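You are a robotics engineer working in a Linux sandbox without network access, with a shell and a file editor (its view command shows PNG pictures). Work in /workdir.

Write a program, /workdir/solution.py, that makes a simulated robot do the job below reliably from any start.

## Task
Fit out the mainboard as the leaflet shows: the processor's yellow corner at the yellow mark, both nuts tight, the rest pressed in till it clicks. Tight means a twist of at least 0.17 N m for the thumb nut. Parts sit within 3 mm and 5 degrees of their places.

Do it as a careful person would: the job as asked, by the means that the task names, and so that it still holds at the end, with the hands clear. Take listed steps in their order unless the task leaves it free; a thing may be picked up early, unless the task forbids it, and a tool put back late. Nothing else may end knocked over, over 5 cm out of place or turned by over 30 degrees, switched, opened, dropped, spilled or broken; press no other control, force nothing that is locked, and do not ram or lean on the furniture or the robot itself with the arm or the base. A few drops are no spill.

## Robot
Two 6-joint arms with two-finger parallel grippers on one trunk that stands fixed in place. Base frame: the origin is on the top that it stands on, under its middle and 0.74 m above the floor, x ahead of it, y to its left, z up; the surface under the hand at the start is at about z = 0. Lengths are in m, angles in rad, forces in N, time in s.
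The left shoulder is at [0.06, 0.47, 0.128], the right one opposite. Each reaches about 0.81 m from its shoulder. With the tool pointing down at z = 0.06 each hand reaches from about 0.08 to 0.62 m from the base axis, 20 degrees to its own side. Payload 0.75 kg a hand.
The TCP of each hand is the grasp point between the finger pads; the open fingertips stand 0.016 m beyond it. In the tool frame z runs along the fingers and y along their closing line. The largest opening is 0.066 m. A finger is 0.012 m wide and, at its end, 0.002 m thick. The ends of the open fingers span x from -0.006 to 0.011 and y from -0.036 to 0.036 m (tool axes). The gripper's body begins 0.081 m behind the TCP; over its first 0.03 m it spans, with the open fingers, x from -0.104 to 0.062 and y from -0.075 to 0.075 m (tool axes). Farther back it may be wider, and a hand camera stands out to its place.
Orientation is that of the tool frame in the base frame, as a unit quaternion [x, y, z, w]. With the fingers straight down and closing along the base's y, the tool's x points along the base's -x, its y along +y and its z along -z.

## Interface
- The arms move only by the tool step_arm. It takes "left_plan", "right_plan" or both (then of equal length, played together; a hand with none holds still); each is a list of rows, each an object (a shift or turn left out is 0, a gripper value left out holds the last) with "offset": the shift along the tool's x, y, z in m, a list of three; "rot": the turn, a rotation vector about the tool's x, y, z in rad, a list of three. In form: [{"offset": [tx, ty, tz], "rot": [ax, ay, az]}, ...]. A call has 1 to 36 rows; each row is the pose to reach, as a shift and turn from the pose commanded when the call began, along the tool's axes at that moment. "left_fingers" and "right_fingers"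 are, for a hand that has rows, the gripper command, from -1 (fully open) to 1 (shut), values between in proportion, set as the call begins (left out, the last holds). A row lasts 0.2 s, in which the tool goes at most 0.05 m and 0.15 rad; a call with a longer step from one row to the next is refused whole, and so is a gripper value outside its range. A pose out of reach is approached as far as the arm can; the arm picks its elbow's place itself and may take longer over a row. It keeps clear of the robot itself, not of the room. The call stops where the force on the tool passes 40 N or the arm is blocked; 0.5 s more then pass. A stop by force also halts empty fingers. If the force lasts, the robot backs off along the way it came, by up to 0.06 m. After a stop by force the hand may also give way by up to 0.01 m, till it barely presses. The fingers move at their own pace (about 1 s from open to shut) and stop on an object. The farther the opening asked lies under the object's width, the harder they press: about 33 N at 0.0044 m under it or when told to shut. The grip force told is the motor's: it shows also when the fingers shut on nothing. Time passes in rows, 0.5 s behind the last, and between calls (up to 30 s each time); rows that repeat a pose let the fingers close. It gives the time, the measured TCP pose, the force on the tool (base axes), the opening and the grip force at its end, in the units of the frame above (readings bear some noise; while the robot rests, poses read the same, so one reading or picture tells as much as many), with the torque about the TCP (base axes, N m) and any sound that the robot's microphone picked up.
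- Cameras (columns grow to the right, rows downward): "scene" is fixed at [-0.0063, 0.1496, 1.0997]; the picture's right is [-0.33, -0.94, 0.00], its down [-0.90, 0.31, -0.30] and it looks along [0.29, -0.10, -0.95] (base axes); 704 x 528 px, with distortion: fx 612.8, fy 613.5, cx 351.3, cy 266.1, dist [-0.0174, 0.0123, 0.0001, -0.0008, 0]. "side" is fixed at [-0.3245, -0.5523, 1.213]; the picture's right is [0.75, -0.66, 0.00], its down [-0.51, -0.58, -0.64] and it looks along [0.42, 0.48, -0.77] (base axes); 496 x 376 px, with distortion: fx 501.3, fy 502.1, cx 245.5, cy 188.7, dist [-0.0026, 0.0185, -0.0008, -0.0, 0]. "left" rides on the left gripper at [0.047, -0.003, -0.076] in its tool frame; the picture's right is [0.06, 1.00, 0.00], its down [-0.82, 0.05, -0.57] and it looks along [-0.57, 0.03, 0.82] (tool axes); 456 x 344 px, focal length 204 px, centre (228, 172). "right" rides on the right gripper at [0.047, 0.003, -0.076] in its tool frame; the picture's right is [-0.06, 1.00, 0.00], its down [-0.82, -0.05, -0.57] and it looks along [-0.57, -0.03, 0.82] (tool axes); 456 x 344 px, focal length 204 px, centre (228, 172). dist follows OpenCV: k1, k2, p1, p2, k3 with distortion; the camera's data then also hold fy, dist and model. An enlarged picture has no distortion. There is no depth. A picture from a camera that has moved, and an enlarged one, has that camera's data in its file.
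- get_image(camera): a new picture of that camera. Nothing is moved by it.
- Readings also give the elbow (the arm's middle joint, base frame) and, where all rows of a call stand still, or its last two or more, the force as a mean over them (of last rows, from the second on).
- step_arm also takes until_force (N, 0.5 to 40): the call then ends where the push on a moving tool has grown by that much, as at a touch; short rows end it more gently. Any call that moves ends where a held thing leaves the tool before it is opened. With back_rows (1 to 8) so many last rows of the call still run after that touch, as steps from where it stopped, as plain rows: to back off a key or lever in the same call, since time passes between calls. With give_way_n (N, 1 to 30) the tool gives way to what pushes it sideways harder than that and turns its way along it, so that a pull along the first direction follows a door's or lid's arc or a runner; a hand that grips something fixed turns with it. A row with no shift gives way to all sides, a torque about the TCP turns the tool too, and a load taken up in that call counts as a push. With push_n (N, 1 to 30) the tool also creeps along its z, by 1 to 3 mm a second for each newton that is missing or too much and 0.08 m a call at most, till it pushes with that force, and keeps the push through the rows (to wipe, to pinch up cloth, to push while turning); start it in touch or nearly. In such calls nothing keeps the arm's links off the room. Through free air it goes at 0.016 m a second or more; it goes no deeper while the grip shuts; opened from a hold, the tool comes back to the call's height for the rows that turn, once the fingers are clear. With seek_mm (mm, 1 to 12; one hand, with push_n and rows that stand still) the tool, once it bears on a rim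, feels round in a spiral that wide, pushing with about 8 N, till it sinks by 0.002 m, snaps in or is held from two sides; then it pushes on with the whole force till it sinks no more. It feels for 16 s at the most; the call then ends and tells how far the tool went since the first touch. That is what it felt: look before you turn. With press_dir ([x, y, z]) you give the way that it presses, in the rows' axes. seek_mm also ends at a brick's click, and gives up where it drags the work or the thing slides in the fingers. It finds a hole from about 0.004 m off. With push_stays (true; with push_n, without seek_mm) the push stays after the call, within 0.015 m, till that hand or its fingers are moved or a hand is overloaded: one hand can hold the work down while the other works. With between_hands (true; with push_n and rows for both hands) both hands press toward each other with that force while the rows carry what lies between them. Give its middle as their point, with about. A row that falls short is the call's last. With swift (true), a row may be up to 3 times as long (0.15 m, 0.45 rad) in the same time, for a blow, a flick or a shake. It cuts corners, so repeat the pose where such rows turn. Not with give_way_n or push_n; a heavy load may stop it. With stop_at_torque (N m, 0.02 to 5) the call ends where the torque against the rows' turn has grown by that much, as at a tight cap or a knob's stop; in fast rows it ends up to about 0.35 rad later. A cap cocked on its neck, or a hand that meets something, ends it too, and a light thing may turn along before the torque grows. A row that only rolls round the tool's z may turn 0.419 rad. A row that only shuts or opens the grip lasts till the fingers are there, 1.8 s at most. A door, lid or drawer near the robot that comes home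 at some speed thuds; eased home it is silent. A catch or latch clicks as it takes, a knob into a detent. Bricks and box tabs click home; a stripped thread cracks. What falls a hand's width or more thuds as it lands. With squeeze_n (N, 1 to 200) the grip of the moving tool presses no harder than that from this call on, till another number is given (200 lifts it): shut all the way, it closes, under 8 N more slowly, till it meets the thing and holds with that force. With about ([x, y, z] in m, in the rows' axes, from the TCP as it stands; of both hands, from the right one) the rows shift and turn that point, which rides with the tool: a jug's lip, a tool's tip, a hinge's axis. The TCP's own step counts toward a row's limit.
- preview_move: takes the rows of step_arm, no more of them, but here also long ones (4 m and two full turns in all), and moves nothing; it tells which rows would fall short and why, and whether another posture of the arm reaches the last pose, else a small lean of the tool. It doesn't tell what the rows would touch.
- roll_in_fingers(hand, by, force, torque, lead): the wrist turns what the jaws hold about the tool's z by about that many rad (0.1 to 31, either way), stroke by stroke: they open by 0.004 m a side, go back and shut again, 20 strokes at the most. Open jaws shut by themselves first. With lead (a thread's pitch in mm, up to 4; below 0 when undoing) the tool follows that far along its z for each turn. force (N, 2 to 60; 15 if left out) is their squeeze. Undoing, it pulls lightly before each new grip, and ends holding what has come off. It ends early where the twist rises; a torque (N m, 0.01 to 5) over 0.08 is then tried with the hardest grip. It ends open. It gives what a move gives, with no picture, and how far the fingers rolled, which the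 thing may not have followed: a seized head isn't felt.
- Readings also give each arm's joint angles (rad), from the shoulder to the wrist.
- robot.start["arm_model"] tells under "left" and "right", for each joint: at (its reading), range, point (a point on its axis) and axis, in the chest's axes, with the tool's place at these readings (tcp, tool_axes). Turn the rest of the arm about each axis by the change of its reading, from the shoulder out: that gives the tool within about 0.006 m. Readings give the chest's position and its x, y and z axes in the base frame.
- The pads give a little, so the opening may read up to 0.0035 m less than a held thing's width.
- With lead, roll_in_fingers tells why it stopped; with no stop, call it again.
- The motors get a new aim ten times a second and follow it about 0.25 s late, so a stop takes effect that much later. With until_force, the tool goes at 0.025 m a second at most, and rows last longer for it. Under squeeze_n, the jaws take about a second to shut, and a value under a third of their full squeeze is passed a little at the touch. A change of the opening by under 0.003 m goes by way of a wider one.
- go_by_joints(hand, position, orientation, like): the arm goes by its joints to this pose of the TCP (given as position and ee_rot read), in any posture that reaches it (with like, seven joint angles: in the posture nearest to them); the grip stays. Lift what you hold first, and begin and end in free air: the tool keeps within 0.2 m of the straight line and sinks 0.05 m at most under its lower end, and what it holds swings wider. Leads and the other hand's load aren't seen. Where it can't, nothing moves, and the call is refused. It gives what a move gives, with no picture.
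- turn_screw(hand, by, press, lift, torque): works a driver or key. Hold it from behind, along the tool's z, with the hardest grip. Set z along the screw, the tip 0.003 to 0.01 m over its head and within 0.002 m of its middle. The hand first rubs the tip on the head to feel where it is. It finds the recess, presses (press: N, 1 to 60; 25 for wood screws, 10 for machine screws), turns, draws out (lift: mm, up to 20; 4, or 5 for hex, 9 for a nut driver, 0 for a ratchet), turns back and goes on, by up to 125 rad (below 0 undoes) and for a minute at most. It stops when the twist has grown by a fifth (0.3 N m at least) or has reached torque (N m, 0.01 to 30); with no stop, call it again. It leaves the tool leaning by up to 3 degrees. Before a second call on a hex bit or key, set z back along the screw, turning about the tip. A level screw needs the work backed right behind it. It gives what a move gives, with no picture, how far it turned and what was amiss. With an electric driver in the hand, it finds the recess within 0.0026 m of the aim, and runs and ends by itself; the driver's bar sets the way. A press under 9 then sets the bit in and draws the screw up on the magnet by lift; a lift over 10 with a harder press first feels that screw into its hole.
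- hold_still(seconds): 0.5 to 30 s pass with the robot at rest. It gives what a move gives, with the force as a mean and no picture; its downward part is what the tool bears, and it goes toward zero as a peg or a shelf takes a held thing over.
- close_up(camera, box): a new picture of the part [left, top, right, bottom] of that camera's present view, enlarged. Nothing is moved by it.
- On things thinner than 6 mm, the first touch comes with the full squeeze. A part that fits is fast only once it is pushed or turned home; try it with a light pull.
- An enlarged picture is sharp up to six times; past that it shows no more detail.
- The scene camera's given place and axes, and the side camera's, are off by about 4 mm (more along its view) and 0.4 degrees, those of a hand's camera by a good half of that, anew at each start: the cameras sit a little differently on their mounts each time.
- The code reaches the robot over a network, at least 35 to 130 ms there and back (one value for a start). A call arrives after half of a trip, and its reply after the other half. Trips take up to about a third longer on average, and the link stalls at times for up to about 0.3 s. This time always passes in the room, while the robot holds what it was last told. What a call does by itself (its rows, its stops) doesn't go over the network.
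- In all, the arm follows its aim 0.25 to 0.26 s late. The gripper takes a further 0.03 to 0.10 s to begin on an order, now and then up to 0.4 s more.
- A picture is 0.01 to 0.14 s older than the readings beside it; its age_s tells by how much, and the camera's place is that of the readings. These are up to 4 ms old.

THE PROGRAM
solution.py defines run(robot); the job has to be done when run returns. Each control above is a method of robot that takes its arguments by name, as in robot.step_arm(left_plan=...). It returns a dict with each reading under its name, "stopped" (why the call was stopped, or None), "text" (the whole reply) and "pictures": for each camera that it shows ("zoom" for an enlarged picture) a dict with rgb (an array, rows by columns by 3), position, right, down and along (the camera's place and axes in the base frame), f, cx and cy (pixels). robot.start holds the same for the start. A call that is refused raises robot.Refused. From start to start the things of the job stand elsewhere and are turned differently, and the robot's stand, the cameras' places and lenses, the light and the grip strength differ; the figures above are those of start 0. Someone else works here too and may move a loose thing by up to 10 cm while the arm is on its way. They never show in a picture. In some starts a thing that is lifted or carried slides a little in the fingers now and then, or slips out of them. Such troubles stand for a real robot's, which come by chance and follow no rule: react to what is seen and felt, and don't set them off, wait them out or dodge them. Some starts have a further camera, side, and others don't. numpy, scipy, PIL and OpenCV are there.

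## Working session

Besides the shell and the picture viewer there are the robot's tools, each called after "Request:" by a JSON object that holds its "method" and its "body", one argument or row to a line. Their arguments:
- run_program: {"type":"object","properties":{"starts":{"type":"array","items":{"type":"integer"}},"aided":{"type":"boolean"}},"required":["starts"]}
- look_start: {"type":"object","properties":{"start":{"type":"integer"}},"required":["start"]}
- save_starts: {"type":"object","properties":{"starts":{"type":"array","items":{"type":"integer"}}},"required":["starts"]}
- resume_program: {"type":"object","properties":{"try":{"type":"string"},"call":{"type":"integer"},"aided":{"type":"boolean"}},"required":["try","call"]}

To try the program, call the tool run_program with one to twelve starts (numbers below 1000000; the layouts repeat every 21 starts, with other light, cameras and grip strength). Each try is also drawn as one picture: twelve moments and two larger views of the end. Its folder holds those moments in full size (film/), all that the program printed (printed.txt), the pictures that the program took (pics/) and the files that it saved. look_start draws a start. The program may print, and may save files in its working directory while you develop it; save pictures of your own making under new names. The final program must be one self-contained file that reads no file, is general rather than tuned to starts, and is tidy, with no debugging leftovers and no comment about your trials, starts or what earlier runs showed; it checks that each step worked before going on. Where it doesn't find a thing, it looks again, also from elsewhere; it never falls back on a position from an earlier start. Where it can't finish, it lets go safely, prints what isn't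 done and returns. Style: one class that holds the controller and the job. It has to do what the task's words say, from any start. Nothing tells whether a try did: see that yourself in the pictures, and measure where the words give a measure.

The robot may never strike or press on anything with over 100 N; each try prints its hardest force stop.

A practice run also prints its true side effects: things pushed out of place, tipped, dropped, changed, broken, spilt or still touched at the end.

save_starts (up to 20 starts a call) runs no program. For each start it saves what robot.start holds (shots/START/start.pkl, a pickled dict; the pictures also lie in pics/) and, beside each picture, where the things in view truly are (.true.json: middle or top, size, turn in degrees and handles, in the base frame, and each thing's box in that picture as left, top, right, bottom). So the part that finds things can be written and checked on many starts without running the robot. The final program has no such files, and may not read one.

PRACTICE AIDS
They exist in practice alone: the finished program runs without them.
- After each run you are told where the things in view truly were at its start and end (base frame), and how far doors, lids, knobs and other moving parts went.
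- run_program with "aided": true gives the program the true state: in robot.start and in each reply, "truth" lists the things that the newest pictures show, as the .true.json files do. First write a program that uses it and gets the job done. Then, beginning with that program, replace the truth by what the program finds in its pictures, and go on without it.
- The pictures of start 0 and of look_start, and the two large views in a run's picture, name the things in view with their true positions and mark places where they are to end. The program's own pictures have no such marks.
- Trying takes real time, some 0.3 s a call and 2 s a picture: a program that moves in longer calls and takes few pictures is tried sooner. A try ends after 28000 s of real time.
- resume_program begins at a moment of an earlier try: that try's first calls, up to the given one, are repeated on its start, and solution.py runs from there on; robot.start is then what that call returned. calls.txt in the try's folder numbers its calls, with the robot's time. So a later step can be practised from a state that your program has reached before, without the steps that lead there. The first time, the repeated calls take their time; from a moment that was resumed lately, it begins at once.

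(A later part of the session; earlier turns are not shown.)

```bash
cd /workdir; cat src/g_seeing.py; cat src/e_parts.py; cat /tmp/cards.py; cat /tmp/ce.py
```

```text
    # ------------------------------------------------------------ seeing with a hand's camera

    def look(self, arm, points=None):
        """A picture from the hand, enlarged around the points if there are any."""
        whole = arm.view()
        pixels = np.array([(0, 0), whole.size]) if points is None else np.clip(whole.project(points), 0, whole.size)
        half = whole.size / 2 * np.clip(np.max(np.ptp(pixels, axis=0) / whole.size), 0.2, 1)
        middle = np.clip((pixels.min(0) + pixels.max(0)) / 2, half, whole.size - half)
        return self.shoot(arm.hand, (*(middle - half), *(middle + half)))

    def vantages(self, arm, centre, near, far, lean):
        """Postures in which the hand's camera looks at a point from so far away, leaning by up to so much."""
        around, spin, leans, distances = self.random.rand(4, 4000, 1)
        back = turn(UP * around * 2 * np.pi) @ turn(X * leans * lean)
        tools = pose(centre + back[..., 2] * (near + (far - near) * distances),
                     back @ turn(UP * spin * 2 * np.pi) @ turn(X * (np.pi + 0.15))) @ inv(arm.mount)
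        postures, margin = arm.solve(tools), 0.03 if arm.calibrated else 0.06
        postures = [angles for angles in postures[(arm.room(postures) > 0.15) & (abs(postures[:, 3]) < 1.3)][:200]
                    if self.clearance(apply(arm.tool(angles), hand_skin(WIDEST, 15)), margin) >= margin
                    and not arm.fouls_base(angles, WIDEST)]
        if not postures:
            raise Trouble("the hand's camera cannot be brought there")
        return np.array(postures)

    def face(self, arm, centre, distance, lean=0.2):
        """Brings the hand's camera to look at a point from about so far and so steeply, and from a new side."""
        postures = self.vantages(arm, centre, distance - 0.02, distance + 0.12, 0.9)
        sights = arm.camera(postures)[:, :3, 3] - centre
        cost = (abs(np.arccos(sights[:, 2] / norm(sights)) - lean) + 6 * abs(norm(sights) - distance)
                + 0.2 * abs(postures - arm.angles).max(1) + (norm(sights + centre - arm.camera()[:3, 3]) < 0.05)
                + 2 * (cast(self.scenery(), centre + UP * 0.03, sights - UP * 0.03)[0] < 1))
        self.travel(arm, arm.tool(postures[cost.argmin()]), WIDEST)

    def sight_board(self, arm, views):
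        """Learns the arm's errors from the board. Returns the board's pose as the arm sees it from here."""
        camera, board = arm.camera(), self.board.pose
        there = lever(board[:3, 3] - camera[:3, 3])
        doubt = np.linalg.cholesky(there @ arm.camera_doubt(arm.angles) @ there.T) * 1.5
        others = self.scenery(self.board)
        fit = Fit(views, BOARD, board, doubt, others, 0)
        if fit.score < 0.62 or not arm.calibrated:
            wide = Fit(views[:1], BOARD, board, spread(10, 5, 0.5, 0.2) if arm.calibrated else doubt, others, 3000)
            wide = Fit(views, BOARD, wide.pose, spread(3, 1.5), others, 0)
            fit = wide if wide.score > fit.score + 0.1 or not arm.calibrated else fit
        self.note("board", arm, views, fit, others)
        if fit.score < (0.23 if arm.calibrated else 0.33):
            return None
        if arm.calibrated and norm(gap(fit.pose, board)[[0, 1, 5]] / (1, 1, 10)) > 2 * MM:
            self.log('BOARD MOVED', mmdeg(gap(fit.pose, board)))
            self.place_board(flat_pose(*fit.pose[:2, 3], 0, yaw_of(fit.pose)))
        back = np.linalg.inv(there)
        seen = self.board.pose @ inv(fit.pose) @ camera
        arm.learn(arm.angles, seen, back @ fit.covariance @ back.T)
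        for view in views:
            view.pose = arm.camera()
        return arm.camera() @ inv(seen) @ self.board.pose

    def place_board(self, T):
        self.board.pose = T
        for part in self.parts:
            if part.seat is not None:
                part.pose = T @ part.seat

    def calibrate(self, arm):
        """Looks at the board from postures that tell most about the arm's errors, till they are well known."""
        far = np.clip(norm(self.board.pose[:3, 3] - arm.shoulder) / 0.25 - 2, 0, 1)
        postures = self.vantages(arm, self.board.pose[:3, 3], 0.22, 0.3 + 0.1 * far, 0.7 + 0.3 * far)
        for _ in range(min(12, len(postures))):
            gain = np.linalg.slogdet(arm.camera_doubt(postures))[1]
            best = np.argmax(gain - 1.2 * abs(postures - arm.angles).max(1))
            self.travel(arm, arm.tool(postures[best]), WIDEST)
            self.sight_board(arm, [self.look(arm), self.look(arm, apply(self.board.pose, BOARD.corners * 0.6))])
            postures = np.delete(postures, best, 0)
            if len(arm.sightings) >= 6:
                arm.calibrated = True
                self.log('errors', arm.hand, arm.errors * 1e3)
                return
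        raise Trouble("the hand's camera does not find the board")

    def sight_part(self, arm, part, doubt):
        """Finds a lying part anew from close by."""
        views = [self.look(arm, apply(part.pose, part.around()))]
        others = self.scenery(part)
        fit = locate(views[0], part.shape, part.pose, doubt, others, 1500)
        self.note(part.name, arm, views, fit, others)
        if fit.score < 0.25:
            part.lose()
            raise Trouble("it is not where it was seen")
        part.pose = fit.pose

    def sight_load(self, arm, view):
        """Finds how the part sits between the fingers; it is taken to have slid only where that shows clearly."""
        tool, others = arm.tool(), self.scenery(arm.load)
        axes = lever(tool[:3, :3] @ (arm.grasp[:3, 3] - TIP)) @ np.kron(np.eye(2), tool[:3, :3])
        firm, loose, wild = (
            locate(view, arm.load.shape, tool @ arm.grasp, axes * doubt * np.repeat((MM, DEG), 3), others, 800)
            for doubt in ((0.5, 1.2, 1.2, 0.5, 0.15, 0.6), (3, 1.2, 4, 1, 4, 1), (6, 3, 6, 5, 10, 4)))
        fit = loose if loose.score > firm.score + 0.05 or arm.jolted else firm
        fit = wild if wild.score > fit.score + 0.12 else fit
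        self.note("held " + arm.load.name, arm, [view], fit, others)
        self.log('  firm %.2f loose %.2f wild %.2f' % (firm.score, loose.score, wild.score), mmdeg(gap(inv(tool) @ fit.pose, arm.grasp)))
        if fit.score < 0.18:
            raise Trouble("it is not seen between the fingers")
        arm.grasp, arm.jolted = inv(tool) @ fit.pose, False

    def sight_seated(self, arm, part, board=None):
        """How far a part on the board is from its seat, in the seat's axes, and that seat's pose as the arm sees it."""
        view = self.look(arm, apply(self.board.pose @ part.seat, part.around()))
        if board is None:
            board = self.need_board(arm, [self.look(arm), view])
        others = [(shape, board @ inv(self.board.pose) @ T) for shape, T in self.scenery(part)]
        fit = Fit([view], part.shape, board @ part.seat, spread(1.5, 1.5, 3, 2), others, 1500)
        self.note('seated ' + part.name, arm, [view], fit, others)
        miss = gap(inv(board @ part.seat) @ fit.pose, np.eye(4))
        self.log('SEATED', part.name, '%.2f' % fit.score, mmdeg(miss))
        return (miss if fit.score > 0.25 else np.ones(6)), board @ part.seat

    def need_board(self, arm, views):
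        board = self.sight_board(arm, views)
        if board is None:
            self.overview = None
            raise Trouble("the board is not where it was seen")
        return board


# ---------------------------------------------------------------- things and the ways to hold them

TIP = np.array([1.75, 0, 16]) * MM
WIDEST = 66 * MM
SURE = 0.13

Grasp = collections.namedtuple("Grasp", "tool width cost")


class Thing:
    def __init__(self, shape, T=None):
        self.shape, self.pose = shape, T


class Part(Thing):
    """A part of the kit. Its seat on the board is x, y, z (mm) and yaw (degrees); it fits in `turns` equal turns.

    `rim` is the height over the seat at which a part rests that has missed it, and `force` is what makes it click.
    `grasps` serve to put it in, `spare` ones to move it about, and `thumbs` to press on its top.
    `slots` are its places in the foam holder, and `needs` names the part that has to be in before it.
    It is laid out on one of its `rests` and may end up on one of its `falls`; to get a better grasp it is set
    down on a face of its first stage, or failing that of the next.
    """

    def __init__(self, name, shape, seat, turns, grasps, spare, rim, force=0, thumbs=(), slots=(), needs=None):
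        super().__init__(shape)
        self.name, self.needs, self.rim, self.force = name, needs, rim * MM, force
        self.grasps, self.spare, self.thumbs = grasps, spare, thumbs
        self.seats = [flat_pose(*np.array(seat[:3]) * MM, (seat[3] + 360 * k / turns) * DEG) for k in range(turns)]
        self.slots = [flat_pose(0, 0, 0, a) @ flat_pose(*np.array(slot[:3]) * MM, slot[3] * DEG + b)
                      for slot in slots for a in (0, np.pi) for b in (0, np.pi)[:3 - turns]]
        self.flat, self.top_heavy = bool(slots) and shape is not STICK, shape in (NETWORK_CARD, SOUND_CARD)
        self.faces = [shape.resting(down) for down in (-UP, Y, -Y, X, -X, UP)]
        self.falls = [self.faces[k] for k in (0, 5, 1, 3, 2, 4)[:2 + max(4 // turns, 1)]]
        self.rests, self.stages = self.faces[:1], [self.faces[:1], self.faces[3:5]]
        if slots:
            self.rests, self.stages = self.faces[1:3], [self.faces[1:3] if self.flat else self.faces[1:5]]
        elif shape is not COOLER:
            self.stages[1] = self.faces[1:5]
        if shape is PROCESSOR:
            self.rests = [pose(-REST.low * UP)]
        if self.top_heavy:
            self.rests = [shape.resting(side * Y + lean * UP) for side in SIDES for lean in (-0.4, 0, 0.4)]
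        if shape is NUT:
            self.falls.append(shape.resting(Y - 0.93 * UP))
        self.skin = shape.skin(8)
        self.seat, self.merit, self.fast, self.upset, self.misses = None, 0, False, False, 0

    def lies(self, faces):
        """The poses about the origin in which it lies on one of these faces."""
        return [T for face in faces for T in yawed(face, len(self.seats) if abs(face[2, 2]) > 0.9 else 1)]

    def lose(self):
        self.pose, self.merit = None, 0

    def around(self, margin=12 * MM):
        return np.array(list(itertools.product(*zip(self.shape.low - margin, self.shape.high + margin))))

    def stand_off(self, grasp, distance):
        """The tool's pose on its way down to a grasp, with the fingertips still this far over the part's top."""
        out = self.pose[2, :3] - grasp.tool[:3, 1] * (self.pose[2, :3] @ grasp.tool[:3, 1])
        out /= norm(out) + 1e-9
        top = ((self.shape.corners - apply(grasp.tool, TIP)) @ out).max()
        return self.pose @ shifted(grasp.tool, out * (top + distance))

    def has_entered(self, miss):
        """Whether it has found its way in, if it is by this step off its seat."""
        if self.shape is PROCESSOR:
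            return abs(miss[:2]).max() < 1.1 * MM and miss[2] + self.shape.high[0] * abs(miss[3:5]).sum() < 1.9 * MM
        highest = 3.5 * MM if self.shape is COOLER else 0.6 * self.rim + 2.5 * MM
        return norm(miss[:2]) < 2.7 * MM and miss[2] < highest and norm(miss[3:5]) < 10 * DEG

    def look_alikes(self):
        """The steps about its middle that leave its outline much the same."""
        size = self.shape.high - self.shape.low
        quarters = 4 // len(self.seats) if abs(size[0] - size[1]) < MM else 2 // len(self.seats)
        turns = [turn(UP * k * 2 * np.pi / len(self.seats) / quarters) for k in range(1, quarters)]
        if abs(self.pose[2, 2]) < 0.7:
            turns += [turn(X * np.pi), turn(Y * np.pi)]
        return [pose(self.shape.middle - R @ self.shape.middle, R) for R in [np.eye(3)] + turns]


def pinch(place, axis, width, leans=(0, 0), out=UP):
    """The ways to put the fingertips at this place (mm) of a part, coming from `out` and leaning about the axis."""
    grasps = []
    for angle in np.arange(leans[0], leans[1] + 1, 6) * DEG:
        along = turn(axis * angle) @ -out
        for closing in (axis, -axis):
            R = np.array([np.cross(closing, along), closing, along]).T
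            cost = min(abs(angle) / 0.3, 3) + norm(np.array(place[:2])) / 20
            grasps.append(Grasp(pose(np.array(place) * MM - R @ TIP, R), width * MM, cost))
    return grasps


def all_round(height, width, ways, lean=0):
    axes = [turn(UP * np.pi * k / ways) @ X for k in range(ways)]
    return [grasp for axis in axes for grasp in pinch((0, 0, height), axis, width, (-lean, lean))]


def flatways(places, depth, height):
    """The ways to take a flat part across its height when it lies on either face; deep ones are better."""
    return [grasp._replace(cost=grasp.cost + 1.3 * (depth - deep))
            for x in places for side in SIDES for deep in {depth, 1.6}
            for grasp in pinch((x, -deep * side, height / 2), UP, height, (-30, 30), side * Y)]


def kit():
    """The parts in the order of the leaflet."""
    nut = dict(turns=12, grasps=all_round(10.5, 24, 6, 12), spare=all_round(10.5, 24, 6, 180), rim=17.5, needs="cooler")
    memory = dict(turns=1, grasps=[grasp for x in range(-30, 31, 15) for grasp in pinch((x, 0, 20), Y, 6.7, (-42, 42))],
                  spare=flatways((-44, -22, 0, 22, 44), 1.6, 36), rim=6.2, force=32,
                  thumbs=pinch((0, 0, 36), X, 66, (-6, 6)), slots=[(-30, 30, 10, 90), (10, 30, 10, 90)])
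    card = dict(turns=1, grasps=[grasp for x in (0, 12, -12) for grasp in pinch((x, 0, 27), Y, 8, (-42, 42))],
                spare=flatways((-32, -16, 0, 16, 32), 5, 50), rim=6.2, force=34,
                thumbs=pinch((0, 0, 50), X, 66, (-6, 6)), slots=[(0, -60, 10, 0), (0, -100, 10, 0)])
    sink = ([grasp for y in (0, -7, 7) for grasp in pinch((0, y, 11.5), X, 27.9, (-42, 42))]
            + [grasp for x in (-9, 9) for grasp in pinch((x, 0, 11.5), Y, 27.9, (-12, 12))])
    stick = pinch((0, 0, 30), Y, 7.2, (-42, 42)) + pinch((0, 0, 30), X, 17, (-54, 54))
    return [
        Part("processor", PROCESSOR, (-22, 22, 23, 0), 1, pinch((0, 0, 2.8), Y, 30, (-6, 6)),
             all_round(2.8, 30, 2, 12), 2.7),
        Part("cooler", COOLER, (-22, 22, 29, 0), 2, all_round(22, 52, 2, 30),
             pinch((0, 0, 22), X, 52, (-180, 180)) + pinch((0, 0, 22), Y, 52, (-84, 84)), 19.5, needs="processor"),
        Part("first nut", NUT, (-22, 65, 34, 0), **nut),
        Part("second nut", NUT, (-22, -21, 34, 0), **nut),
        Part("beeper", BEEPER, (21, -30, 22.5, 0), 12, all_round(4, 13.6, 6, 18), all_round(6, 13.6, 6, 180), 4.7, 18,
             all_round(13, 4, 6)),
        Part("fan", FAN, (-22, 22, 65.5, 0), 4, all_round(4, 49.8, 2, 18), all_round(7, 49.8, 2, 180), 6, 26,
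             all_round(15, 46, 2), needs="cooler"),
        Part("first memory module", MEMORY, (45, 18, 20.7, 90), **memory),
        Part("second memory module", MEMORY, (75, 18, 20.7, 90), **memory),
        Part("network card", NETWORK_CARD, (-36, -48, 20.7, 0), **card),
        Part("sound card", SOUND_CARD, (-36, -76, 20.7, 0), **card),
        Part("heat sink", SINK, (37, -69, 20.2, 0), 2, sink, all_round(8, 27.9, 2, 180), 1.6, 22,
             pinch((0, 0, 17), Y, 16)),
        Part("boot stick", STICK, (73, -68, 22.5, 0), 2, stick,
             pinch((0, 0, 30), X, 17, (-180, 180)) + pinch((0, 0, 30), Y, 7.2, (-180, 180)), 10.5, 30,
             pinch((0, 0, 47), X, 9, (-6, 6)), [(46, 30, 5, 0)]),
    ]
import glob,re,sys
for f in sorted(glob.glob('/workdir/runs/0[34]*_start*/log.txt')):
    run=f.split('/')[3]
    if int(run[:3])<int(sys.argv[1]): continue
    L=open(f).read().split('\n'); part=None; seq=[]; out=[]
    for i,l in enumerate(L):
        if '=====' in l or 'REVIEW' in l:
            if part and re.search(sys.argv[2],part) and seq: print(run,part,' '.join(seq))
            part=l.split('=====')[1].split('real')[0].strip() if '=====' in l else None; seq=[]
        m=re.search(r'(touch|bear|thumbs) ([\d.]+ )?\[([^\]]*)\]',l)
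        if m:
            v=list(map(float,m.group(3).split()))
            if m.group(1)=='touch': seq.append('T(%.1f,%.1f,%.1f)'%tuple(v[:3]))
            elif m.group(1)=='bear': seq.append('%.1f'%v[2])
            else: seq.append('th%.1f'%v[2])
        if 'snap' in l or 'click' in l: seq.append('CLICK')
        if 'RETRY' in l: seq.append('RETRY')
        if 'TROUBLE' in l: seq.append('TROUBLE:'+l.split('TROUBLE')[1][:30])
import sys
exec(open('/workdir/tools/lib.py').read())
import re
for run in sys.argv[1:]:
    L=pickle.load(open(f'/workdir/runs/{run}/log.pkl','rb')); N=L['notes']; T=L['truth']; log=open(f'/workdir/runs/{run}/log.txt').read().split('\n')
    rig=T['mainboard test rig'][0][1]; B=flat_pose(*rig['centre'][:2],0,rig['yaw']*DEG); ev=[]
    for i,n in enumerate(N):
        if n['what'].startswith('held') and 'card' in n['what'] and n['hand']=='left' and N[i+1]['what']=='board':
            name=n['what'][5:]; t=[t for k,t in T[name] if k==n['n']]
            if not t: continue
            t=t[0]; sh=NETWORK_CARD; est=inv(N[i+1]['pose'])@n['pose']; e=apply(est,sh.middle)*1e3; tr=apply(inv(B),np.array(t['centre']))*1e3
            g=gap(est,np.eye(4))/DEG
            ev.append((n['n'],'#%d %s sc %.2f z%.0f err %s est rot %s true tilt %d yaw %+.0f'%(i,name[:3],n['score'],tr[2],np.round(e-tr,1),np.round(g[3:],1),t['tilt'],(t['yaw']-rig['yaw']+180)%360-180)))
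    for l in log:
        m=re.match(r'\[(\d+) ',l)
        if m and ('RETRY' in l or 'snap' in l or 'thumbs 8' in l or 'TROUBLE' in l): ev.append((int(m.group(1)),'   '+l[l.index(']')+1:][:30]))
    print(run); ev.sort(key=lambda e:e[0]); print('\n'.join(e[1] for e in ev))
```

```bash
cd /workdir; python3 /tmp/cards.py 47 card | cut -c1-1500; python3 /tmp/ce.py 047_start7 047_start54 | cut -c1-170
```

```text
047_start116 sound card 0 T(-0.4,-0.1,6.3) 4.4 3.2 1.9 CLICK -1.2
047_start128 sound card 0 T(-0.1,-0.7,6.2) 5.7 4.2 3.4 2.7 0.9 th2.1 CLICK th1.2
047_start16 network card 0 T(-0.9,-0.4,9.6) RETRY T(-0.7,-0.5,5.0) 4.5 4.5 4.3 3.7 3.4 RETRY T(-2.7,1.4,8.4) T(-1.2,-0.7,5.6) T(-0.8,-0.9,6.8) 6.4 5.5 4.2 2.8 2.6 th3.0 th2.8 CLICK th-0.9
047_start20 sound card 0 TROUBLE: it is not where it was seen
047_start20 sound card 1 TROUBLE: it is not where it was seen
047_start20 sound card 2 TROUBLE: it is not where it was seen
047_start20 sound card 3 TROUBLE: it is not where it was seen
047_start20 sound card 4 TROUBLE: it is not where it was seen
047_start20 sound card 5 TROUBLE: it is not where it was seen
047_start20 sound card 6 TROUBLE: it is not where it was seen
047_start20 sound card 7 TROUBLE: it is not where it was seen
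047_start45 sound card 0 T(1.8,-0.1,5.1) T(0.5,-0.2,5.8) 4.8 4.5 2.9 0.6 0.6 CLICK th1.4
047_start54 sound card 0 T(1.1,-1.1,6.5) T(0.6,-1.1,6.3) T(0.5,-1.1,7.0) T(0.1,-0.9,7.2) T(-0.9,1.9,5.8) T(-0.1,-0.1,7.3) 6.0 5.3 3.5 3.4 2.7 CLICK
047_start54 network card 0 T(0.5,0.0,7.8) 7.1 6.2 6.1 5.7 4.8 RETRY T(0.1,-0.4,7.3) 7.3 7.4 7.3 7.3 7.4 RETRY T(1.4,-0.9,7.9) T(0.4,-0.6,7.6) 7.6 7.6 7.6 7.7 7.7 RETRY T(1.8,-0.3,7.7) T(0.4,-0.2,7.7) 7.7 7.6 7.7 7.7 7.7 RETRY T(1.2,-1.8,9.8) RETRY T(0.8,-1.5,7.7) T(0.5,-1.0,7.5) T(-0.2,-0.4,7.5) 7.6 7.5 7.5 7.5 7.6 RETRY T(1.0,-0.7,7.8) T(-0.4,-0.7,7.7) 7.7 7.7 7.7 8.0 7.8 RETRY T(-1.0,-1.3,7.4) T(1.1,-0.3,7.3) T(0.8,-0.6,7.5) 7.6 7.6 7.5 7.5 7.5 RETRY TROUBLE: it does not go in
047_start68 network card 0 T(0.8,0.0,4.4) 3.8 3.6 3.5 3.0 2.0 th3.2 th2.7 CLICK th0.5
047_start7 network card 0 T(1.7,0.3,7.0) T(-0.2,0.1,7.9) 7.1 5.2 5.1 5.0 5.0 RETRY T(1.0,0.8,7.0) T(1.5,0.9,6.7) T(0.4,0.5,6.7) 6.2 6.2 5.3 4.4 3.8 th2.8 th2.5 CLICK th0.2
047_start7 sound card 0 T(1.3,0.8,7.9) T(0.5,0.8,7.8) 7.8 7.3 7.2 7.1 7.0 RETRY T(1.9,1.0,6.8) T(0.5,0.6,6.2) 6.2 6.2 6.1 6.0 5.8 RETRY T(1.7,0.5,6.4) T(1.2,0.6,6.4) T(-1.0,-0.0,6.1) T(-1.2,-0.1,6.3) T(1.0,0.2,6.3) T(0.1,-0.3,6.3) 6.2 6.2 6.2 6.1 6.1 RETRY T(0.5,0.3,6.5) 6.5 6.4 6.3 6.2 6.2 RETRY T(1.8,0.3,6.6) T(0.5,-0.1,6.6) 6.5 6.5 6.4 6.3 6.2 RETRY T(-0.2,0.2,5.8) 5.7 5.7 5.6 5.5 5.4 RETRY T(1.3,0.8,6.7) T(1.3,0.6,6.8) T(-0.1,0.4,6.6) 6.5 6.6 6.6 6.5 6.3 RETRY T(1.7,0.7,6.5) T(0.4,-0.1,6.6) 6.6 6.5 6.5 6.4 6.2 RETRY TROUBLE: it does not go in
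047_start7
#18 net sc 0.73 z86 err [2.5 0.7 1.8] est rot [0.  0.9 0.3] true tilt 0 yaw +0
#20 net sc 0.68 z58 err [2.1 0.5 1.1] est rot [ 0.4 -0.2 -0.1] true tilt 1 yaw +0
    RETRY [0. 0.]
#22 net sc 0.73 z83 err [1.8 0.6 0.8] est rot [0.2 4.7 0. ] true tilt 4 yaw +0
#24 net sc 0.69 z58 err [1.2 0.4 1.5] est rot [ 0.1 -0.1  0.1] true tilt 1 yaw +0
      thumbs 8.5 [ 2.1  -0.74  2.
      reply step_arm None | heard
#41 sou sc 0.61 z87 err [-1.4  0.6  2.8] est rot [1.1 3.  0.5] true tilt 1 yaw +1
#43 sou sc 0.59 z57 err [-1.7  0.   2.4] est rot [0.1 0.2 0. ] true tilt 4 yaw +0
    RETRY [-0.25  0.  ]
#45 sou sc 0.65 z83 err [-1.2 -0.1  1. ] est rot [-0.7 -0.2 -0.1] true tilt 3 yaw +0
#47 sou sc 0.60 z58 err [-0.9  0.2  2.1] est rot [ 0.2 -0.  -0.3] true tilt 2 yaw +0
    RETRY [-0.25 -0.25]
#49 sou sc 0.60 z83 err [-1.7 -0.2  2.4] est rot [-1.2 -0.  -0.1] true tilt 3 yaw +0
#51 sou sc 0.60 z59 err [-1.5 -0.4  2. ] est rot [ 0.8 -0.   0.3] true tilt 3 yaw +0
    RETRY [ 0.5  -0.25]
#53 sou sc 0.63 z84 err [-1.  -0.4  1.9] est rot [-0.1  0.2 -0.1] true tilt 3 yaw +0
#55 sou sc 0.60 z57 err [-1.6  0.5  2.2] est rot [ 0.1 -0.2  0.2] true tilt 3 yaw +0
    RETRY [ 1.   -0.25]
#57 sou sc 0.64 z83 err [-1.2 -0.3  1.7] est rot [-1.2  0.3 -0.1] true tilt 3 yaw +0
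#59 sou sc 0.60 z59 err [-1.8  0.1  1.5] est rot [ 0.9 -0.3 -0.1] true tilt 3 yaw +0
    RETRY [ 1.25 -0.25]
#61 sou sc 0.61 z83 err [-1.2 -0.1  1.1] est rot [ 0.8 -0.6 -0. ] true tilt 3 yaw +0
#63 sou sc 0.59 z58 err [-1.3 -0.1  1.4] est rot [-0.  -0.1  0.1] true tilt 2 yaw +0
    RETRY [ 1.  -0.5]
#65 sou sc 0.62 z82 err [-1.1 -0.7  2.4] est rot [-2.1  0.5  0. ] true tilt 3 yaw +0
#67 sou sc 0.58 z58 err [-1.6  0.1  2.4] est rot [ 1.  -0.1 -0.2] true tilt 3 yaw +0
    RETRY [ 1.  -0.5]
#69 sou sc 0.66 z83 err [-0.6  0.2  0.9] est rot [ 0.3  0.2 -0.2] true tilt 2 yaw +0
#71 sou sc 0.62 z59 err [-1.  -0.1  1.2] est rot [ 0.2 -0.2  0.1] true tilt 3 yaw +0
    RETRY [-0.75  0.75]
    TROUBLE it does not go in
#80 sou sc 0.61 z89 err [-0.9 -0.4  1.5] est rot [0.6 2.  0.2] true tilt 1 yaw +0
#82 sou sc 0.63 z58 err [-1.6 -0.1  2.3] est rot [ 0.4 -0.  -0. ] true tilt 3 yaw +0
    RETRY [ 0.5  -0.25]
#84 sou sc 0.63 z83 err [-1.5  0.4  2.2] est rot [ 0.5  0.2 -0. ] true tilt 3 yaw +0
#86 sou sc 0.59 z57 err [-1.1  0.3  2.5] est rot [0.  0.1 0. ] true tilt 3 yaw +0
    RETRY [ 0.5  -0.25]
#88 sou sc 0.64 z83 err [-0.7  0.2  1.1] est rot [-0.5 -0.6 -0.1] true tilt 2 yaw +0
#90 sou sc 0.65 z58 err [-0.5  0.3  1.5] est rot [ 0.2 -0.1  0.2] true tilt 2 yaw +0
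    RETRY [ 0.75 -0.25]
#92 sou sc 0.69 z84 err [-1.   0.2  1.2] est rot [ 0.3 -0.   0.2] true tilt 2 yaw +0
#94 sou sc 0.62 z59 err [-1.2  0.1  1.2] est rot [-0.2  0.   0.2] true tilt 2 yaw +0
    RETRY [ 0.75 -0.5 ]
#96 sou sc 0.64 z85 err [-1.4  0.6  2.7] est rot [ 0.6  0.7 -0.3] true tilt 3 yaw +0
#98 sou sc 0.59 z58 err [-1.7  0.8  2.2] est rot [ 0.1 -0.2  0.1] true tilt 4 yaw +0
    RETRY [ 0.75 -0.5 ]
#100 sou sc 0.66 z84 err [-1.1  0.1  0.2] est rot [-0.4 -0.6 -0.1] true tilt 2 yaw +0
#102 sou sc 0.65 z59 err [-0.8  0.5  0.9] est rot [ 0.  -0.   0.1] true tilt 1 yaw +0
    RETRY [ 0.25 -0.75]
#104 sou sc 0.56 z84 err [-1.5  0.1  2.4] est rot [-0.6  1.3 -0.3] true tilt 3 yaw +0
#106 sou sc 0.59 z57 err [-1.2  0.5  2.7] est rot [ 0.6 -0.2  0.1] true tilt 4 yaw +0
    RETRY [ 0.75 -0.5 ]
#108 sou sc 0.72 z81 err [-0.6 -0.4 -0.6] est rot [-0.8  0.4 -0. ] true tilt 1 yaw +0
#110 sou sc 0.73 z61 err [ 0.3 -0.4 -0.9] est rot [ 0.4 -0.3 -0. ] true tilt 0 yaw +0
      thumbs 8.5 [ 2.4  -1.59  5.
      reply step_arm None | heard
047_start54
#15 sou sc 0.71 z95 err [-0.5 -0.  -0.9] est rot [-1.4 -1.  -0.4] true tilt 2 yaw +0
#17 sou sc 0.61 z59 err [-0.2 -0.8 -0.1] est rot [-0.5  0.1 -0.2] true tilt 0 yaw +0
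      reply step_arm None | heard
#27 net sc 0.54 z86 err [-0.2  0.3  0.7] est rot [-0.   0.8 -0.5] true tilt 0 yaw +0
#29 net sc 0.49 z59 err [-1.1  0.3  1.3] est rot [-0.  -0.1  0.1] true tilt 1 yaw +0
    RETRY [0.25 0.  ]
#31 net sc 0.56 z82 err [-0.9  0.   2.8] est rot [-0.3  0.5 -0.3] true tilt 2 yaw +0
#33 net sc 0.57 z58 err [-1.2  0.3  2.9] est rot [-0.4 -0.2 -0.2] true tilt 3 yaw +0
    RETRY [0.25 0.25]
#35 net sc 0.60 z79 err [-1.5 -0.8  2.9] est rot [0.6 0.1 0.1] true tilt 3 yaw +0
#37 net sc 0.56 z57 err [-0.7 -0.1  3. ] est rot [-0.2 -0.  -0. ] true tilt 3 yaw +0
    RETRY [0.75 0.25]
#39 net sc 0.59 z82 err [-1.2  0.2  3.3] est rot [0.2 0.4 0.2] true tilt 3 yaw +0
#41 net sc 0.57 z57 err [-1.4 -0.3  3.5] est rot [-0.2 -0.3 -0. ] true tilt 3 yaw +0
    RETRY [0.5 0.5]
#43 net sc 0.60 z80 err [-0.9 -0.7  3.1] est rot [0.2 0.2 0.1] true tilt 3 yaw +0
#45 net sc 0.57 z57 err [-0.9 -0.1  3.1] est rot [-0.  0.  0.] true tilt 3 yaw +0
    RETRY [0.5 0.5]
#47 net sc 0.60 z80 err [-1.  -0.5  2.8] est rot [ 0.1 -0.1 -0.3] true tilt 3 yaw +0
#49 net sc 0.55 z57 err [-0.7 -0.3  2.6] est rot [-0.  -0.  -0.2] true tilt 3 yaw +0
    RETRY [0.75 0.5 ]
#51 net sc 0.59 z82 err [-0.9 -0.4  2.5] est rot [0.  0.2 0.5] true tilt 3 yaw +1
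#53 net sc 0.54 z57 err [-1.  -0.1  3.2] est rot [-0.2 -0.  -0.2] true tilt 3 yaw +0
    RETRY [1.  0.5]
#55 net sc 0.59 z81 err [-1.9 -0.2  2.7] est rot [0.5 0.6 0.1] true tilt 3 yaw +0
#57 net sc 0.54 z58 err [-1.7 -0.2  2.5] est rot [-0.1 -0.1 -0.4] true tilt 3 yaw +0
    RETRY [0.5  0.75]
    TROUBLE it does not go in
#66 net sc 0.54 z87 err [-0.3 -0.2 -0.3] est rot [-0.3 -0.9  0.4] true tilt 1 yaw +0
#68 net sc 0.49 z60 err [-0.2  0.  -0.7] est rot [-0.3 -0.1 -0.2] true tilt 1 yaw +0
      thumbs 8.5 [-0.34 -2.31  2.
      reply step_arm None | heard
```

```bash
cd /workdir; grep -v '^call' runs/047_start20/log.txt | cut -c1-200 | sed -n '1,200p' | grep -n -A60 'sound card 0' | head -120
```

```text
12:[30 78.8] ===== sound card 0 real 195
13-[35 91.9] fit 6 board score 0.72 count 2232
14-[38 100.2] fit 7 board score 0.61 count 2089
15-[41 107.3] fit 8 board score 0.65 count 2141
16-[44 113.4] fit 9 board score 0.62 count 2189
17-[47 118.4] fit 10 board score 0.68 count 2313
18-[50 122.7] fit 11 board score 0.63 count 2238
19-[50 122.7] errors left [-1.6   1.33 -0.35 -1.31 -1.16  0.46 -4.18 14.61  6.33  2.57  1.9  -0.74 -3.09 -2.76 -0.25]
20-[52 127.5] fit 12 inspect sound card score 0.21 count 240
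21-[52 127.5]   merits [0.13 0.08 0.13 0.09 0.13 0.06 0.13 0.08] [  4.61  -1.41  -0.17 159.09 -57.23 -60.98]
22-[54 130.7] fit 13 inspect sound card score 0.36 count 258
23-[54 130.7]   merits [0.3  0.26 0.25 0.2  0.12 0.1  0.08 0.03] [-1.25 -3.23 -2.03  2.8  -1.45  0.63]
24-[57 141.6] TAKE right sound card tip [32. -5. 25.] z [ 0.1  -0.99  0.  ] cost 4.3 open 66 clear 3.1 low 4.4
25-[59 147.9] fit 14 sound card score 0.23 count 367
26-[59 147.9] TROUBLE it is not where it was seen
27-[61 151.1] ===== sound card 1 real 278
28-[70 157.8] spot 39 0.74 0.64 [324.77 170.73] -89.92105551846389
29-[70 157.8] spot 6 0.56 0.48 [289.27 -42.62] -106.701201644193
30-[70 157.8] suspects 0.23 [138. -99.  19.]
31-[72 192.3] fit 15 inspect sound card score 0.40 count 208
32-[72 192.3]   merits [0.21 0.24 0.17 0.13 0.09 0.08 0.08 0.04] [ -0.25  -1.69 -11.27  -8.08  -5.55   0.1 ]
33-[74 201.4] TAKE right sound card tip [-32.  -5.  25.] z [-0.1  -0.99  0.  ] cost 4.1 open 66 clear 8.0 low 0.7
34-[76 207.4] fit 16 sound card score 0.20 count 323
35-[76 207.4] TROUBLE it is not where it was seen
36-[76 207.4] ===== sound card 2 real 358
37-[85 214.2] spot 39 0.74 0.64 [324.74 170.76] -89.94008879895333
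38-[85 214.2] spot 6 0.56 0.48 [289.34 -42.59] -106.69857696648093
39-[85 214.2] suspects 0.23 [139. -99.  20.]
40-[87 250.6] fit 17 inspect sound card score 0.42 count 288
41-[87 250.6]   merits [0.3  0.3  0.24 0.18 0.11 0.11 0.08 0.03] [ -2.9   -3.06 -11.39  -1.93 -14.24   0.09]
42-[89 259.8] TAKE right sound card tip [-32.  -5.  25.] z [-0.1  -0.99  0.  ] cost 3.0 open 66 clear 8.0 low 2.7
43-[91 265.8] fit 18 sound card score 0.19 count 330
44-[91 265.8] TROUBLE it is not where it was seen
45-[91 265.8] ===== sound card 3 real 436
46-[100 272.5] spot 39 0.74 0.62 [324.81 170.76] -89.90964028493106
47-[100 272.5] spot 6 0.56 0.50 [289.36 -42.56] -106.67736347763868
48-[100 272.5] suspects 0.23 [139. -99.  19.]
49-[102 308.3] fit 19 inspect sound card score 0.18 count 197
50-[102 308.3]   merits [0.11 0.07 0.11 0.06 0.12 0.06 0.09 0.05] [ 52.36 -21.04 -20.92  64.74 165.28  17.53]
51-[104 311.9] fit 20 inspect sound card score 0.41 count 238
52-[104 311.9]   merits [0.34 0.31 0.23 0.2  0.11 0.08 0.07 0.02] [-1.98 -1.91 -3.18 -1.   -5.94  0.63]
53-[106 320.8] TAKE right sound card tip [-32.  -5.  25.] z [-0.1  -0.99  0.  ] cost 3.8 open 66 clear 8.0 low 3.6
54-[108 326.8] fit 21 sound card score 0.16 count 337
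55-[108 326.8] TROUBLE it is not where it was seen
56-[108 326.8] ===== sound card 4 real 522
57-[117 333.5] spot 39 0.74 0.64 [324.73 170.75] -89.9545388363132
58-[117 333.5] spot 6 0.56 0.48 [289.34 -42.57] -106.72321948126918
59-[117 333.5] suspects 0.23 [139. -99.  19.]
60-[119 367.2] fit 22 inspect sound card score 0.49 count 245
61-[119 367.2]   merits [0.42 0.38 0.31 0.29 0.13 0.12 0.11 0.06] [-3.22 -2.15 -0.53 -1.37 -8.88  1.26]
62-[121 376.0] TAKE right sound card tip [-32.  -5.  25.] z [-0.1  -0.99  0.  ] cost 2.7 open 66 clear 8.0 low 8.9
63-[123 382.1] fit 23 sound card score 0.10 count 413
64-[123 382.1] TROUBLE it is not where it was seen
65-[123 382.1] ===== sound card 5 real 599
66-[132 388.8] spot 39 0.74 0.63 [324.77 170.77] -89.96917901780607
67-[132 388.8] spot 6 0.56 0.48 [289.32 -42.57] -106.69000710354688
68-[132 388.8] suspects 0.23 [139. -99.  19.]
69-[134 423.6] fit 24 inspect sound card score 0.19 count 276
70-[134 423.6]   merits [0.13 0.12 0.13 0.09 0.09 0.05 0.1  0.05] [ 2.31 -3.23 -3.78 -2.55  5.21  1.02]
71-[136 427.1] fit 25 inspect sound card score 0.45 count 275
72-[136 427.1]   merits [0.36 0.31 0.3  0.28 0.14 0.09 0.06 0.03] [ 0.21  0.03  0.12 -5.91 -0.62 -0.46]
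```

```bash
cd /workdir; cat src/f_motion.py; grep -n -B2 -A14 "CARD" src/b_models.py | head -90
```

```text
# ---------------------------------------------------------------- the job

OUT_OF_REACH = "out of reach"


class Trouble(Exception):
    """A step did not work out."""


class Job:
    """Controls the robot and fits out the mainboard."""

    def __init__(self, robot):
        self.robot = robot
        self.arms = self.left, self.right = Arm("left", robot.start), Arm("right", robot.start)
        self.tints = {name: tint_of(picture["rgb"]) for name, picture in robot.start["pictures"].items()}
        self.board, self.holder, self.rest, self.parts = Thing(BOARD), Thing(HOLDER), Thing(REST), kit()
        self.cooler = self.parts[1]
        self.fixtures = [Thing(POLE, np.eye(4))] + [Thing(ARM_BASE, flat_pose(*arm.shoulder[:2])) for arm in self.arms]
        self.leaflets, self.overview, self.first_sight, self.laid_out = [], None, None, []
        self.clutter = np.ones(Chart.grid(Chart.CELL).shape[:2])
        self.clicks, self.setbacks, self.random = 0, 0, np.random.RandomState(0)

    # ------------------------------------------------------------ moving

    def call(self, control, **arguments):
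        """Uses one of the robot's controls and takes in its readings and sounds."""
        try:
            reply = getattr(self.robot, control)(**arguments)
        except self.robot.Refused as refusal:
            raise Trouble(f"the robot refused a call ({refusal})") from None
        for arm in self.arms:
            if arm.hand + "_position" in reply:
                arm.read(reply)
        sounds = " ".join(line for line in reply["text"].splitlines() if "heard" in line)
        self.clicks += "snap" in sounds or "click" in sounds
        if "pop" in sounds:
            for part in self.parts:
                part.fast = part.fast and not part.force
        return reply

    def send(self, arm, aims, opening=None, **options):
        """One call that commands these angles, row by row."""
        steps = gap(inv(arm.forward(arm.aim)) @ arm.forward(np.array(aims)), np.eye(4))
        options[arm.hand + "_plan"] = [{"offset": list(step[:3]), "rot": list(step[3:])} for step in steps]
        if opening is not None:
            options[arm.hand + "_fingers"] = float(np.clip(1 - 2 * opening / WIDEST, -1, 1))
        reply = self.call("step_arm", **options)
        arm.aim = aims[-1]
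        return reply

    def play(self, arm, aims, **options):
        """Commands any number of rows. Returns why the arm stopped short, if it did."""
        aims = list(np.linspace(arm.aim, aims[0], 2 + int(abs(aims[0] - arm.aim).max() / 0.025))[1:-1]) + list(aims)
        for first in range(0, len(aims), 36):
            reply = self.send(arm, aims[first:first + 36], **options)
            stopped = reply["stopped"] or (OUT_OF_REACH in reply["text"] and OUT_OF_REACH)
            if stopped:
                arm.aim = arm.angles
                return stopped
        return None

    def follow(self, arm, path, pace=1.0, rest=1, wrench=None, **options):
        """Runs through a list of angles, in free air or pushing with a wrench. Returns why it stopped short, if so."""
        path = np.vstack([arm.angles, path])
        steps = gap(arm.forward(path[1:]), arm.forward(path[:-1]))
        length = np.r_[0, np.cumsum(np.maximum(norm(steps[:, :3]) / 0.034, norm(steps[:, 3:]) / 0.11) + 1e-6)]
        marks = np.linspace(0, length[-1], 2 + int(length[-1] / pace))
        path = np.stack([np.interp(marks, length, joint) for joint in path.T], 1)
        aims = list(arm.aims(path, np.zeros(6) if wrench is None else wrench))
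        stopped = self.play(arm, aims + aims[-1:] * (rest + (length[-1] > 1)), **options)
        if wrench is None and not stopped:
            arm.sag = np.clip(arm.sag + (arm.angles - path[-1]) * np.clip(length[-1] / 3, 0.4, 0.9), *arm.SAG)
        return stopped

    def line(self, arm, goal, pace=1.0, **options):
        return self.follow(arm, arm.straight(arm.tool(), goal), pace, **options)

    def push(self, arm, goal, force, sway):
        """Leans on the goal with a downward force (N), which sways once round an ellipse to overcome friction."""
        aim = arm.aims(np.array([arm.angles, arm.solve(goal)]), np.zeros(6))[0]
        angles = np.arange(6) * np.pi / 3
        forces = np.vstack([np.c_[np.sin(angles), np.cos(angles)] @ sway, np.zeros((2, 3))]) - force * UP
        return self.play(arm, aim + arm.give(np.c_[forces, np.cross(goal[:3, :3] @ TIP, forces)]))

    def ease(self, arm):
        """Stops pushing."""
        self.follow(arm, [arm.angles], wrench=np.zeros(6))

    def settle(self, arm, goal, within=0.7 * MM, tries=3):
        """Corrects in free air till the fingertips are at their goal."""
        for _ in range(tries):
            miss = gap(goal @ pose(TIP), arm.tool() @ pose(TIP))
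            if norm(miss[:3]) < within and norm(miss[3:]) < within / (60 * MM) or self.line(arm, goal):
                break

    def grip(self, arm, opening, **options):
        rows = 2 + int(abs(opening - arm.opening) / (12 * MM))
        return self.send(arm, [arm.aim] * rows, opening, **options)

    def route(self, arm, goal, opening=None):
        """A clear way to the goal: straight up, over in an arch and down. At worst, the way up is taken on trust."""
        share = np.linspace(0, 1, 32)[1:-1, None]
        arches = (0, 0), (0.12, 0), (0.25, 0.15), (0.4, 0.35), (0.45, 0.15), (0.7, 0.6), (0.8, 0.3), (0, -0.25)
        demands = (0.03, False), (0.012, False), (0.012, True)
        for (margin, trusting), (lean, bend), height in itertools.product(demands, arches, (0, 0.11, 0.15, 0.2)):
            up, down = (arm.rising(T, height) for T in (arm.tool(), goal))
            over = up[-1] + (down[-1] - up[-1]) * share
            over += np.sin(np.pi * share) ** 0.7 * (0, -lean, bend, 0, lean - bend, 0)
            over[:, 4] = np.minimum(over[:, 4], 2.1 + abs(np.cos(np.pi * share[:, 0])))
            path = np.vstack([up, over, down[::-1]])
            if self.is_clear(arm, path[(len(up) - 1) * trusting:], opening, margin):
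                return path
        raise Trouble("no clear way for the arm")

    def travel(self, arm, goal, opening=None):
        if self.follow(arm, self.route(arm, goal, opening), opening=opening):
            raise Trouble("the arm was stopped on its way")

    def park(self, arm, swung=0.75):
        """Takes the hand out of the way of the work and of the scene camera."""
        goal = flat_pose(*arm.shoulder[:2], 0.3, swung * np.sign(arm.shoulder[1])) @ pose(X * 0.19, turn(Y * np.pi))
        if norm(gap(goal, arm.tool())[:3]) > 0.05:
            self.travel(arm, goal)
            self.anchor(arm)

    def anchor(self, arm):
        """Commands the pose that is on record outright; all other commands count from the one before."""
        T = arm.forward(arm.aim)
        with contextlib.suppress(Trouble):
            if self.call("go_by_joints", hand=arm.hand, position=list(T[:3, 3]), like=arm.joints,
                         orientation=list(Rotation.from_matrix(T[:3, :3]).as_quat()))["stopped"]:
                arm.aim = arm.angles

    def employ(self, arm):
        """Makes ready to work with one arm alone."""
        self.park(self.right if arm is self.left else self.left)
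        if not arm.calibrated:
            self.calibrate(arm)

    # ------------------------------------------------------------ keeping clear

    def things(self, *without):
        held = (self.left.load, self.right.load)
        return [thing for thing in [self.board, self.holder, self.rest] + self.fixtures + self.leaflets + self.parts
                if thing.pose is not None and thing not in without + held]

    def scenery(self, *without):
        """All that may hide or lie behind a thing in a picture, as (shape, pose) pairs."""
        held = [(arm.load.shape, arm.tool() @ arm.grasp) for arm in self.arms if arm.load and arm.load not in without]
        return [(thing.shape, thing.pose) for thing in self.things(*without)] + held

    def clearance(self, points, limit, *without):
        """How far the points keep from the table and all that is on it, up to a limit."""
        return self.distance(points, min(limit, points[:, 2].min()), *without)

    def distance(self, points, limit, *without):
        """How far the points keep from the known things and from other clutter, up to a limit."""
        cells = np.clip((points[:, :2] - Chart.AREA[0]) // Chart.CELL, 0, np.array(self.clutter.shape) - 1).astype(int)
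        aside = np.hypot(self.clutter[cells[:, 0], cells[:, 1]], np.maximum(points[:, 2] - 0.04, 0)) - 2 * MM
        limit = min(limit, aside.min())
        low, high = points.min(0), points.max(0)
        for thing in self.things(*without):
            middle = apply(thing.pose, thing.shape.middle)
            if norm(np.clip(middle, low, high) - middle) < norm(thing.shape.high - thing.shape.middle) + limit:
                limit = thing.shape.distance(apply(inv(thing.pose), points), limit)
        return limit

    def is_clear(self, arm, path, opening, margin):
        """Whether the hand and its load keep the margin from everything, or come no closer than at the ends."""
        if arm.room(path).min() < min(0, arm.room(path[0])):
            return False
        opening = max(arm.opening, opening or 0)
        if not arm.fouls_base(path[0], opening) and any(arm.fouls_base(angles, opening) for angles in path[1:-1:2]):
            return False
        points = hand_skin(opening, 15)
        if arm.load:
            points = np.vstack([points, apply(arm.grasp, arm.load.skin)])
        tools = arm.tool(path)
        ends = [self.clearance(apply(tools[k], points), margin) - 2 * MM for k in (0, -1)]
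        for T in tools[1:-1]:
            wanted = min(margin, *(end + 0.4 * norm(T[:2, 3] - tools[k][:2, 3]) for end, k in zip(ends, (0, -1))))
            if self.clearance(apply(T, points), wanted) < wanted:
                return False
        return True
62-
63-
64:NETWORK_CARD, SOUND_CARD = card_shape("moss", "green", "metal"), card_shape("purple", "purple", "black")
65-
66-ARM_BASE = Shape([disc(0, 0, 108, 0, 22, "hidden"), disc(0, 0, 85, 22, 175, "hidden")])
67-LINK = Shape([disc(0, 0, 48, -40, 340, "hidden")])
68-POLE = Shape([disc(0, 0, 48, 0, 30, "hidden"), disc(0, 0, 20, 30, 500, "hidden")])
69-LEAFLET = Shape([taper(block(0, 0, 193, 420, 0, 0, "hidden"), block(42, 0, 8, 420, 270, 270, "hidden"))])
70-
71-# Places on a leaflet's face (sideways and up the sheet) that are printed on, and that are blank.
72-PRINTED = ([(100 * a + u, 42 + w) for a in SIDES for u, w in ((0, 0), (22, 0), (-22, 0), (0, 20), (0, -18))]
73-           + [(u, w) for u in (-150, -50, 50, 150) for w in (125, 215)])
74-BLANK = ([(a * u, w) for a in SIDES for u in (25, 175) for w in (15, 42, 65)]
75-         + [(a * 205, w) for a in SIDES for w in (42, 125, 215)] + [(u, 285) for u in (-60, -120, -180)])
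76-
77-# Cross-sections of a finger in tool axes: z, the span in x, and the span in y beyond half the opening.
78-FINGER = [(-72, -20, 20, 7, 27), (-50, -28, 28, 6.7, 26), (-23, -18, 16.5, 4, 15), (16, -3, 6.5, 0, 1.5)]
```

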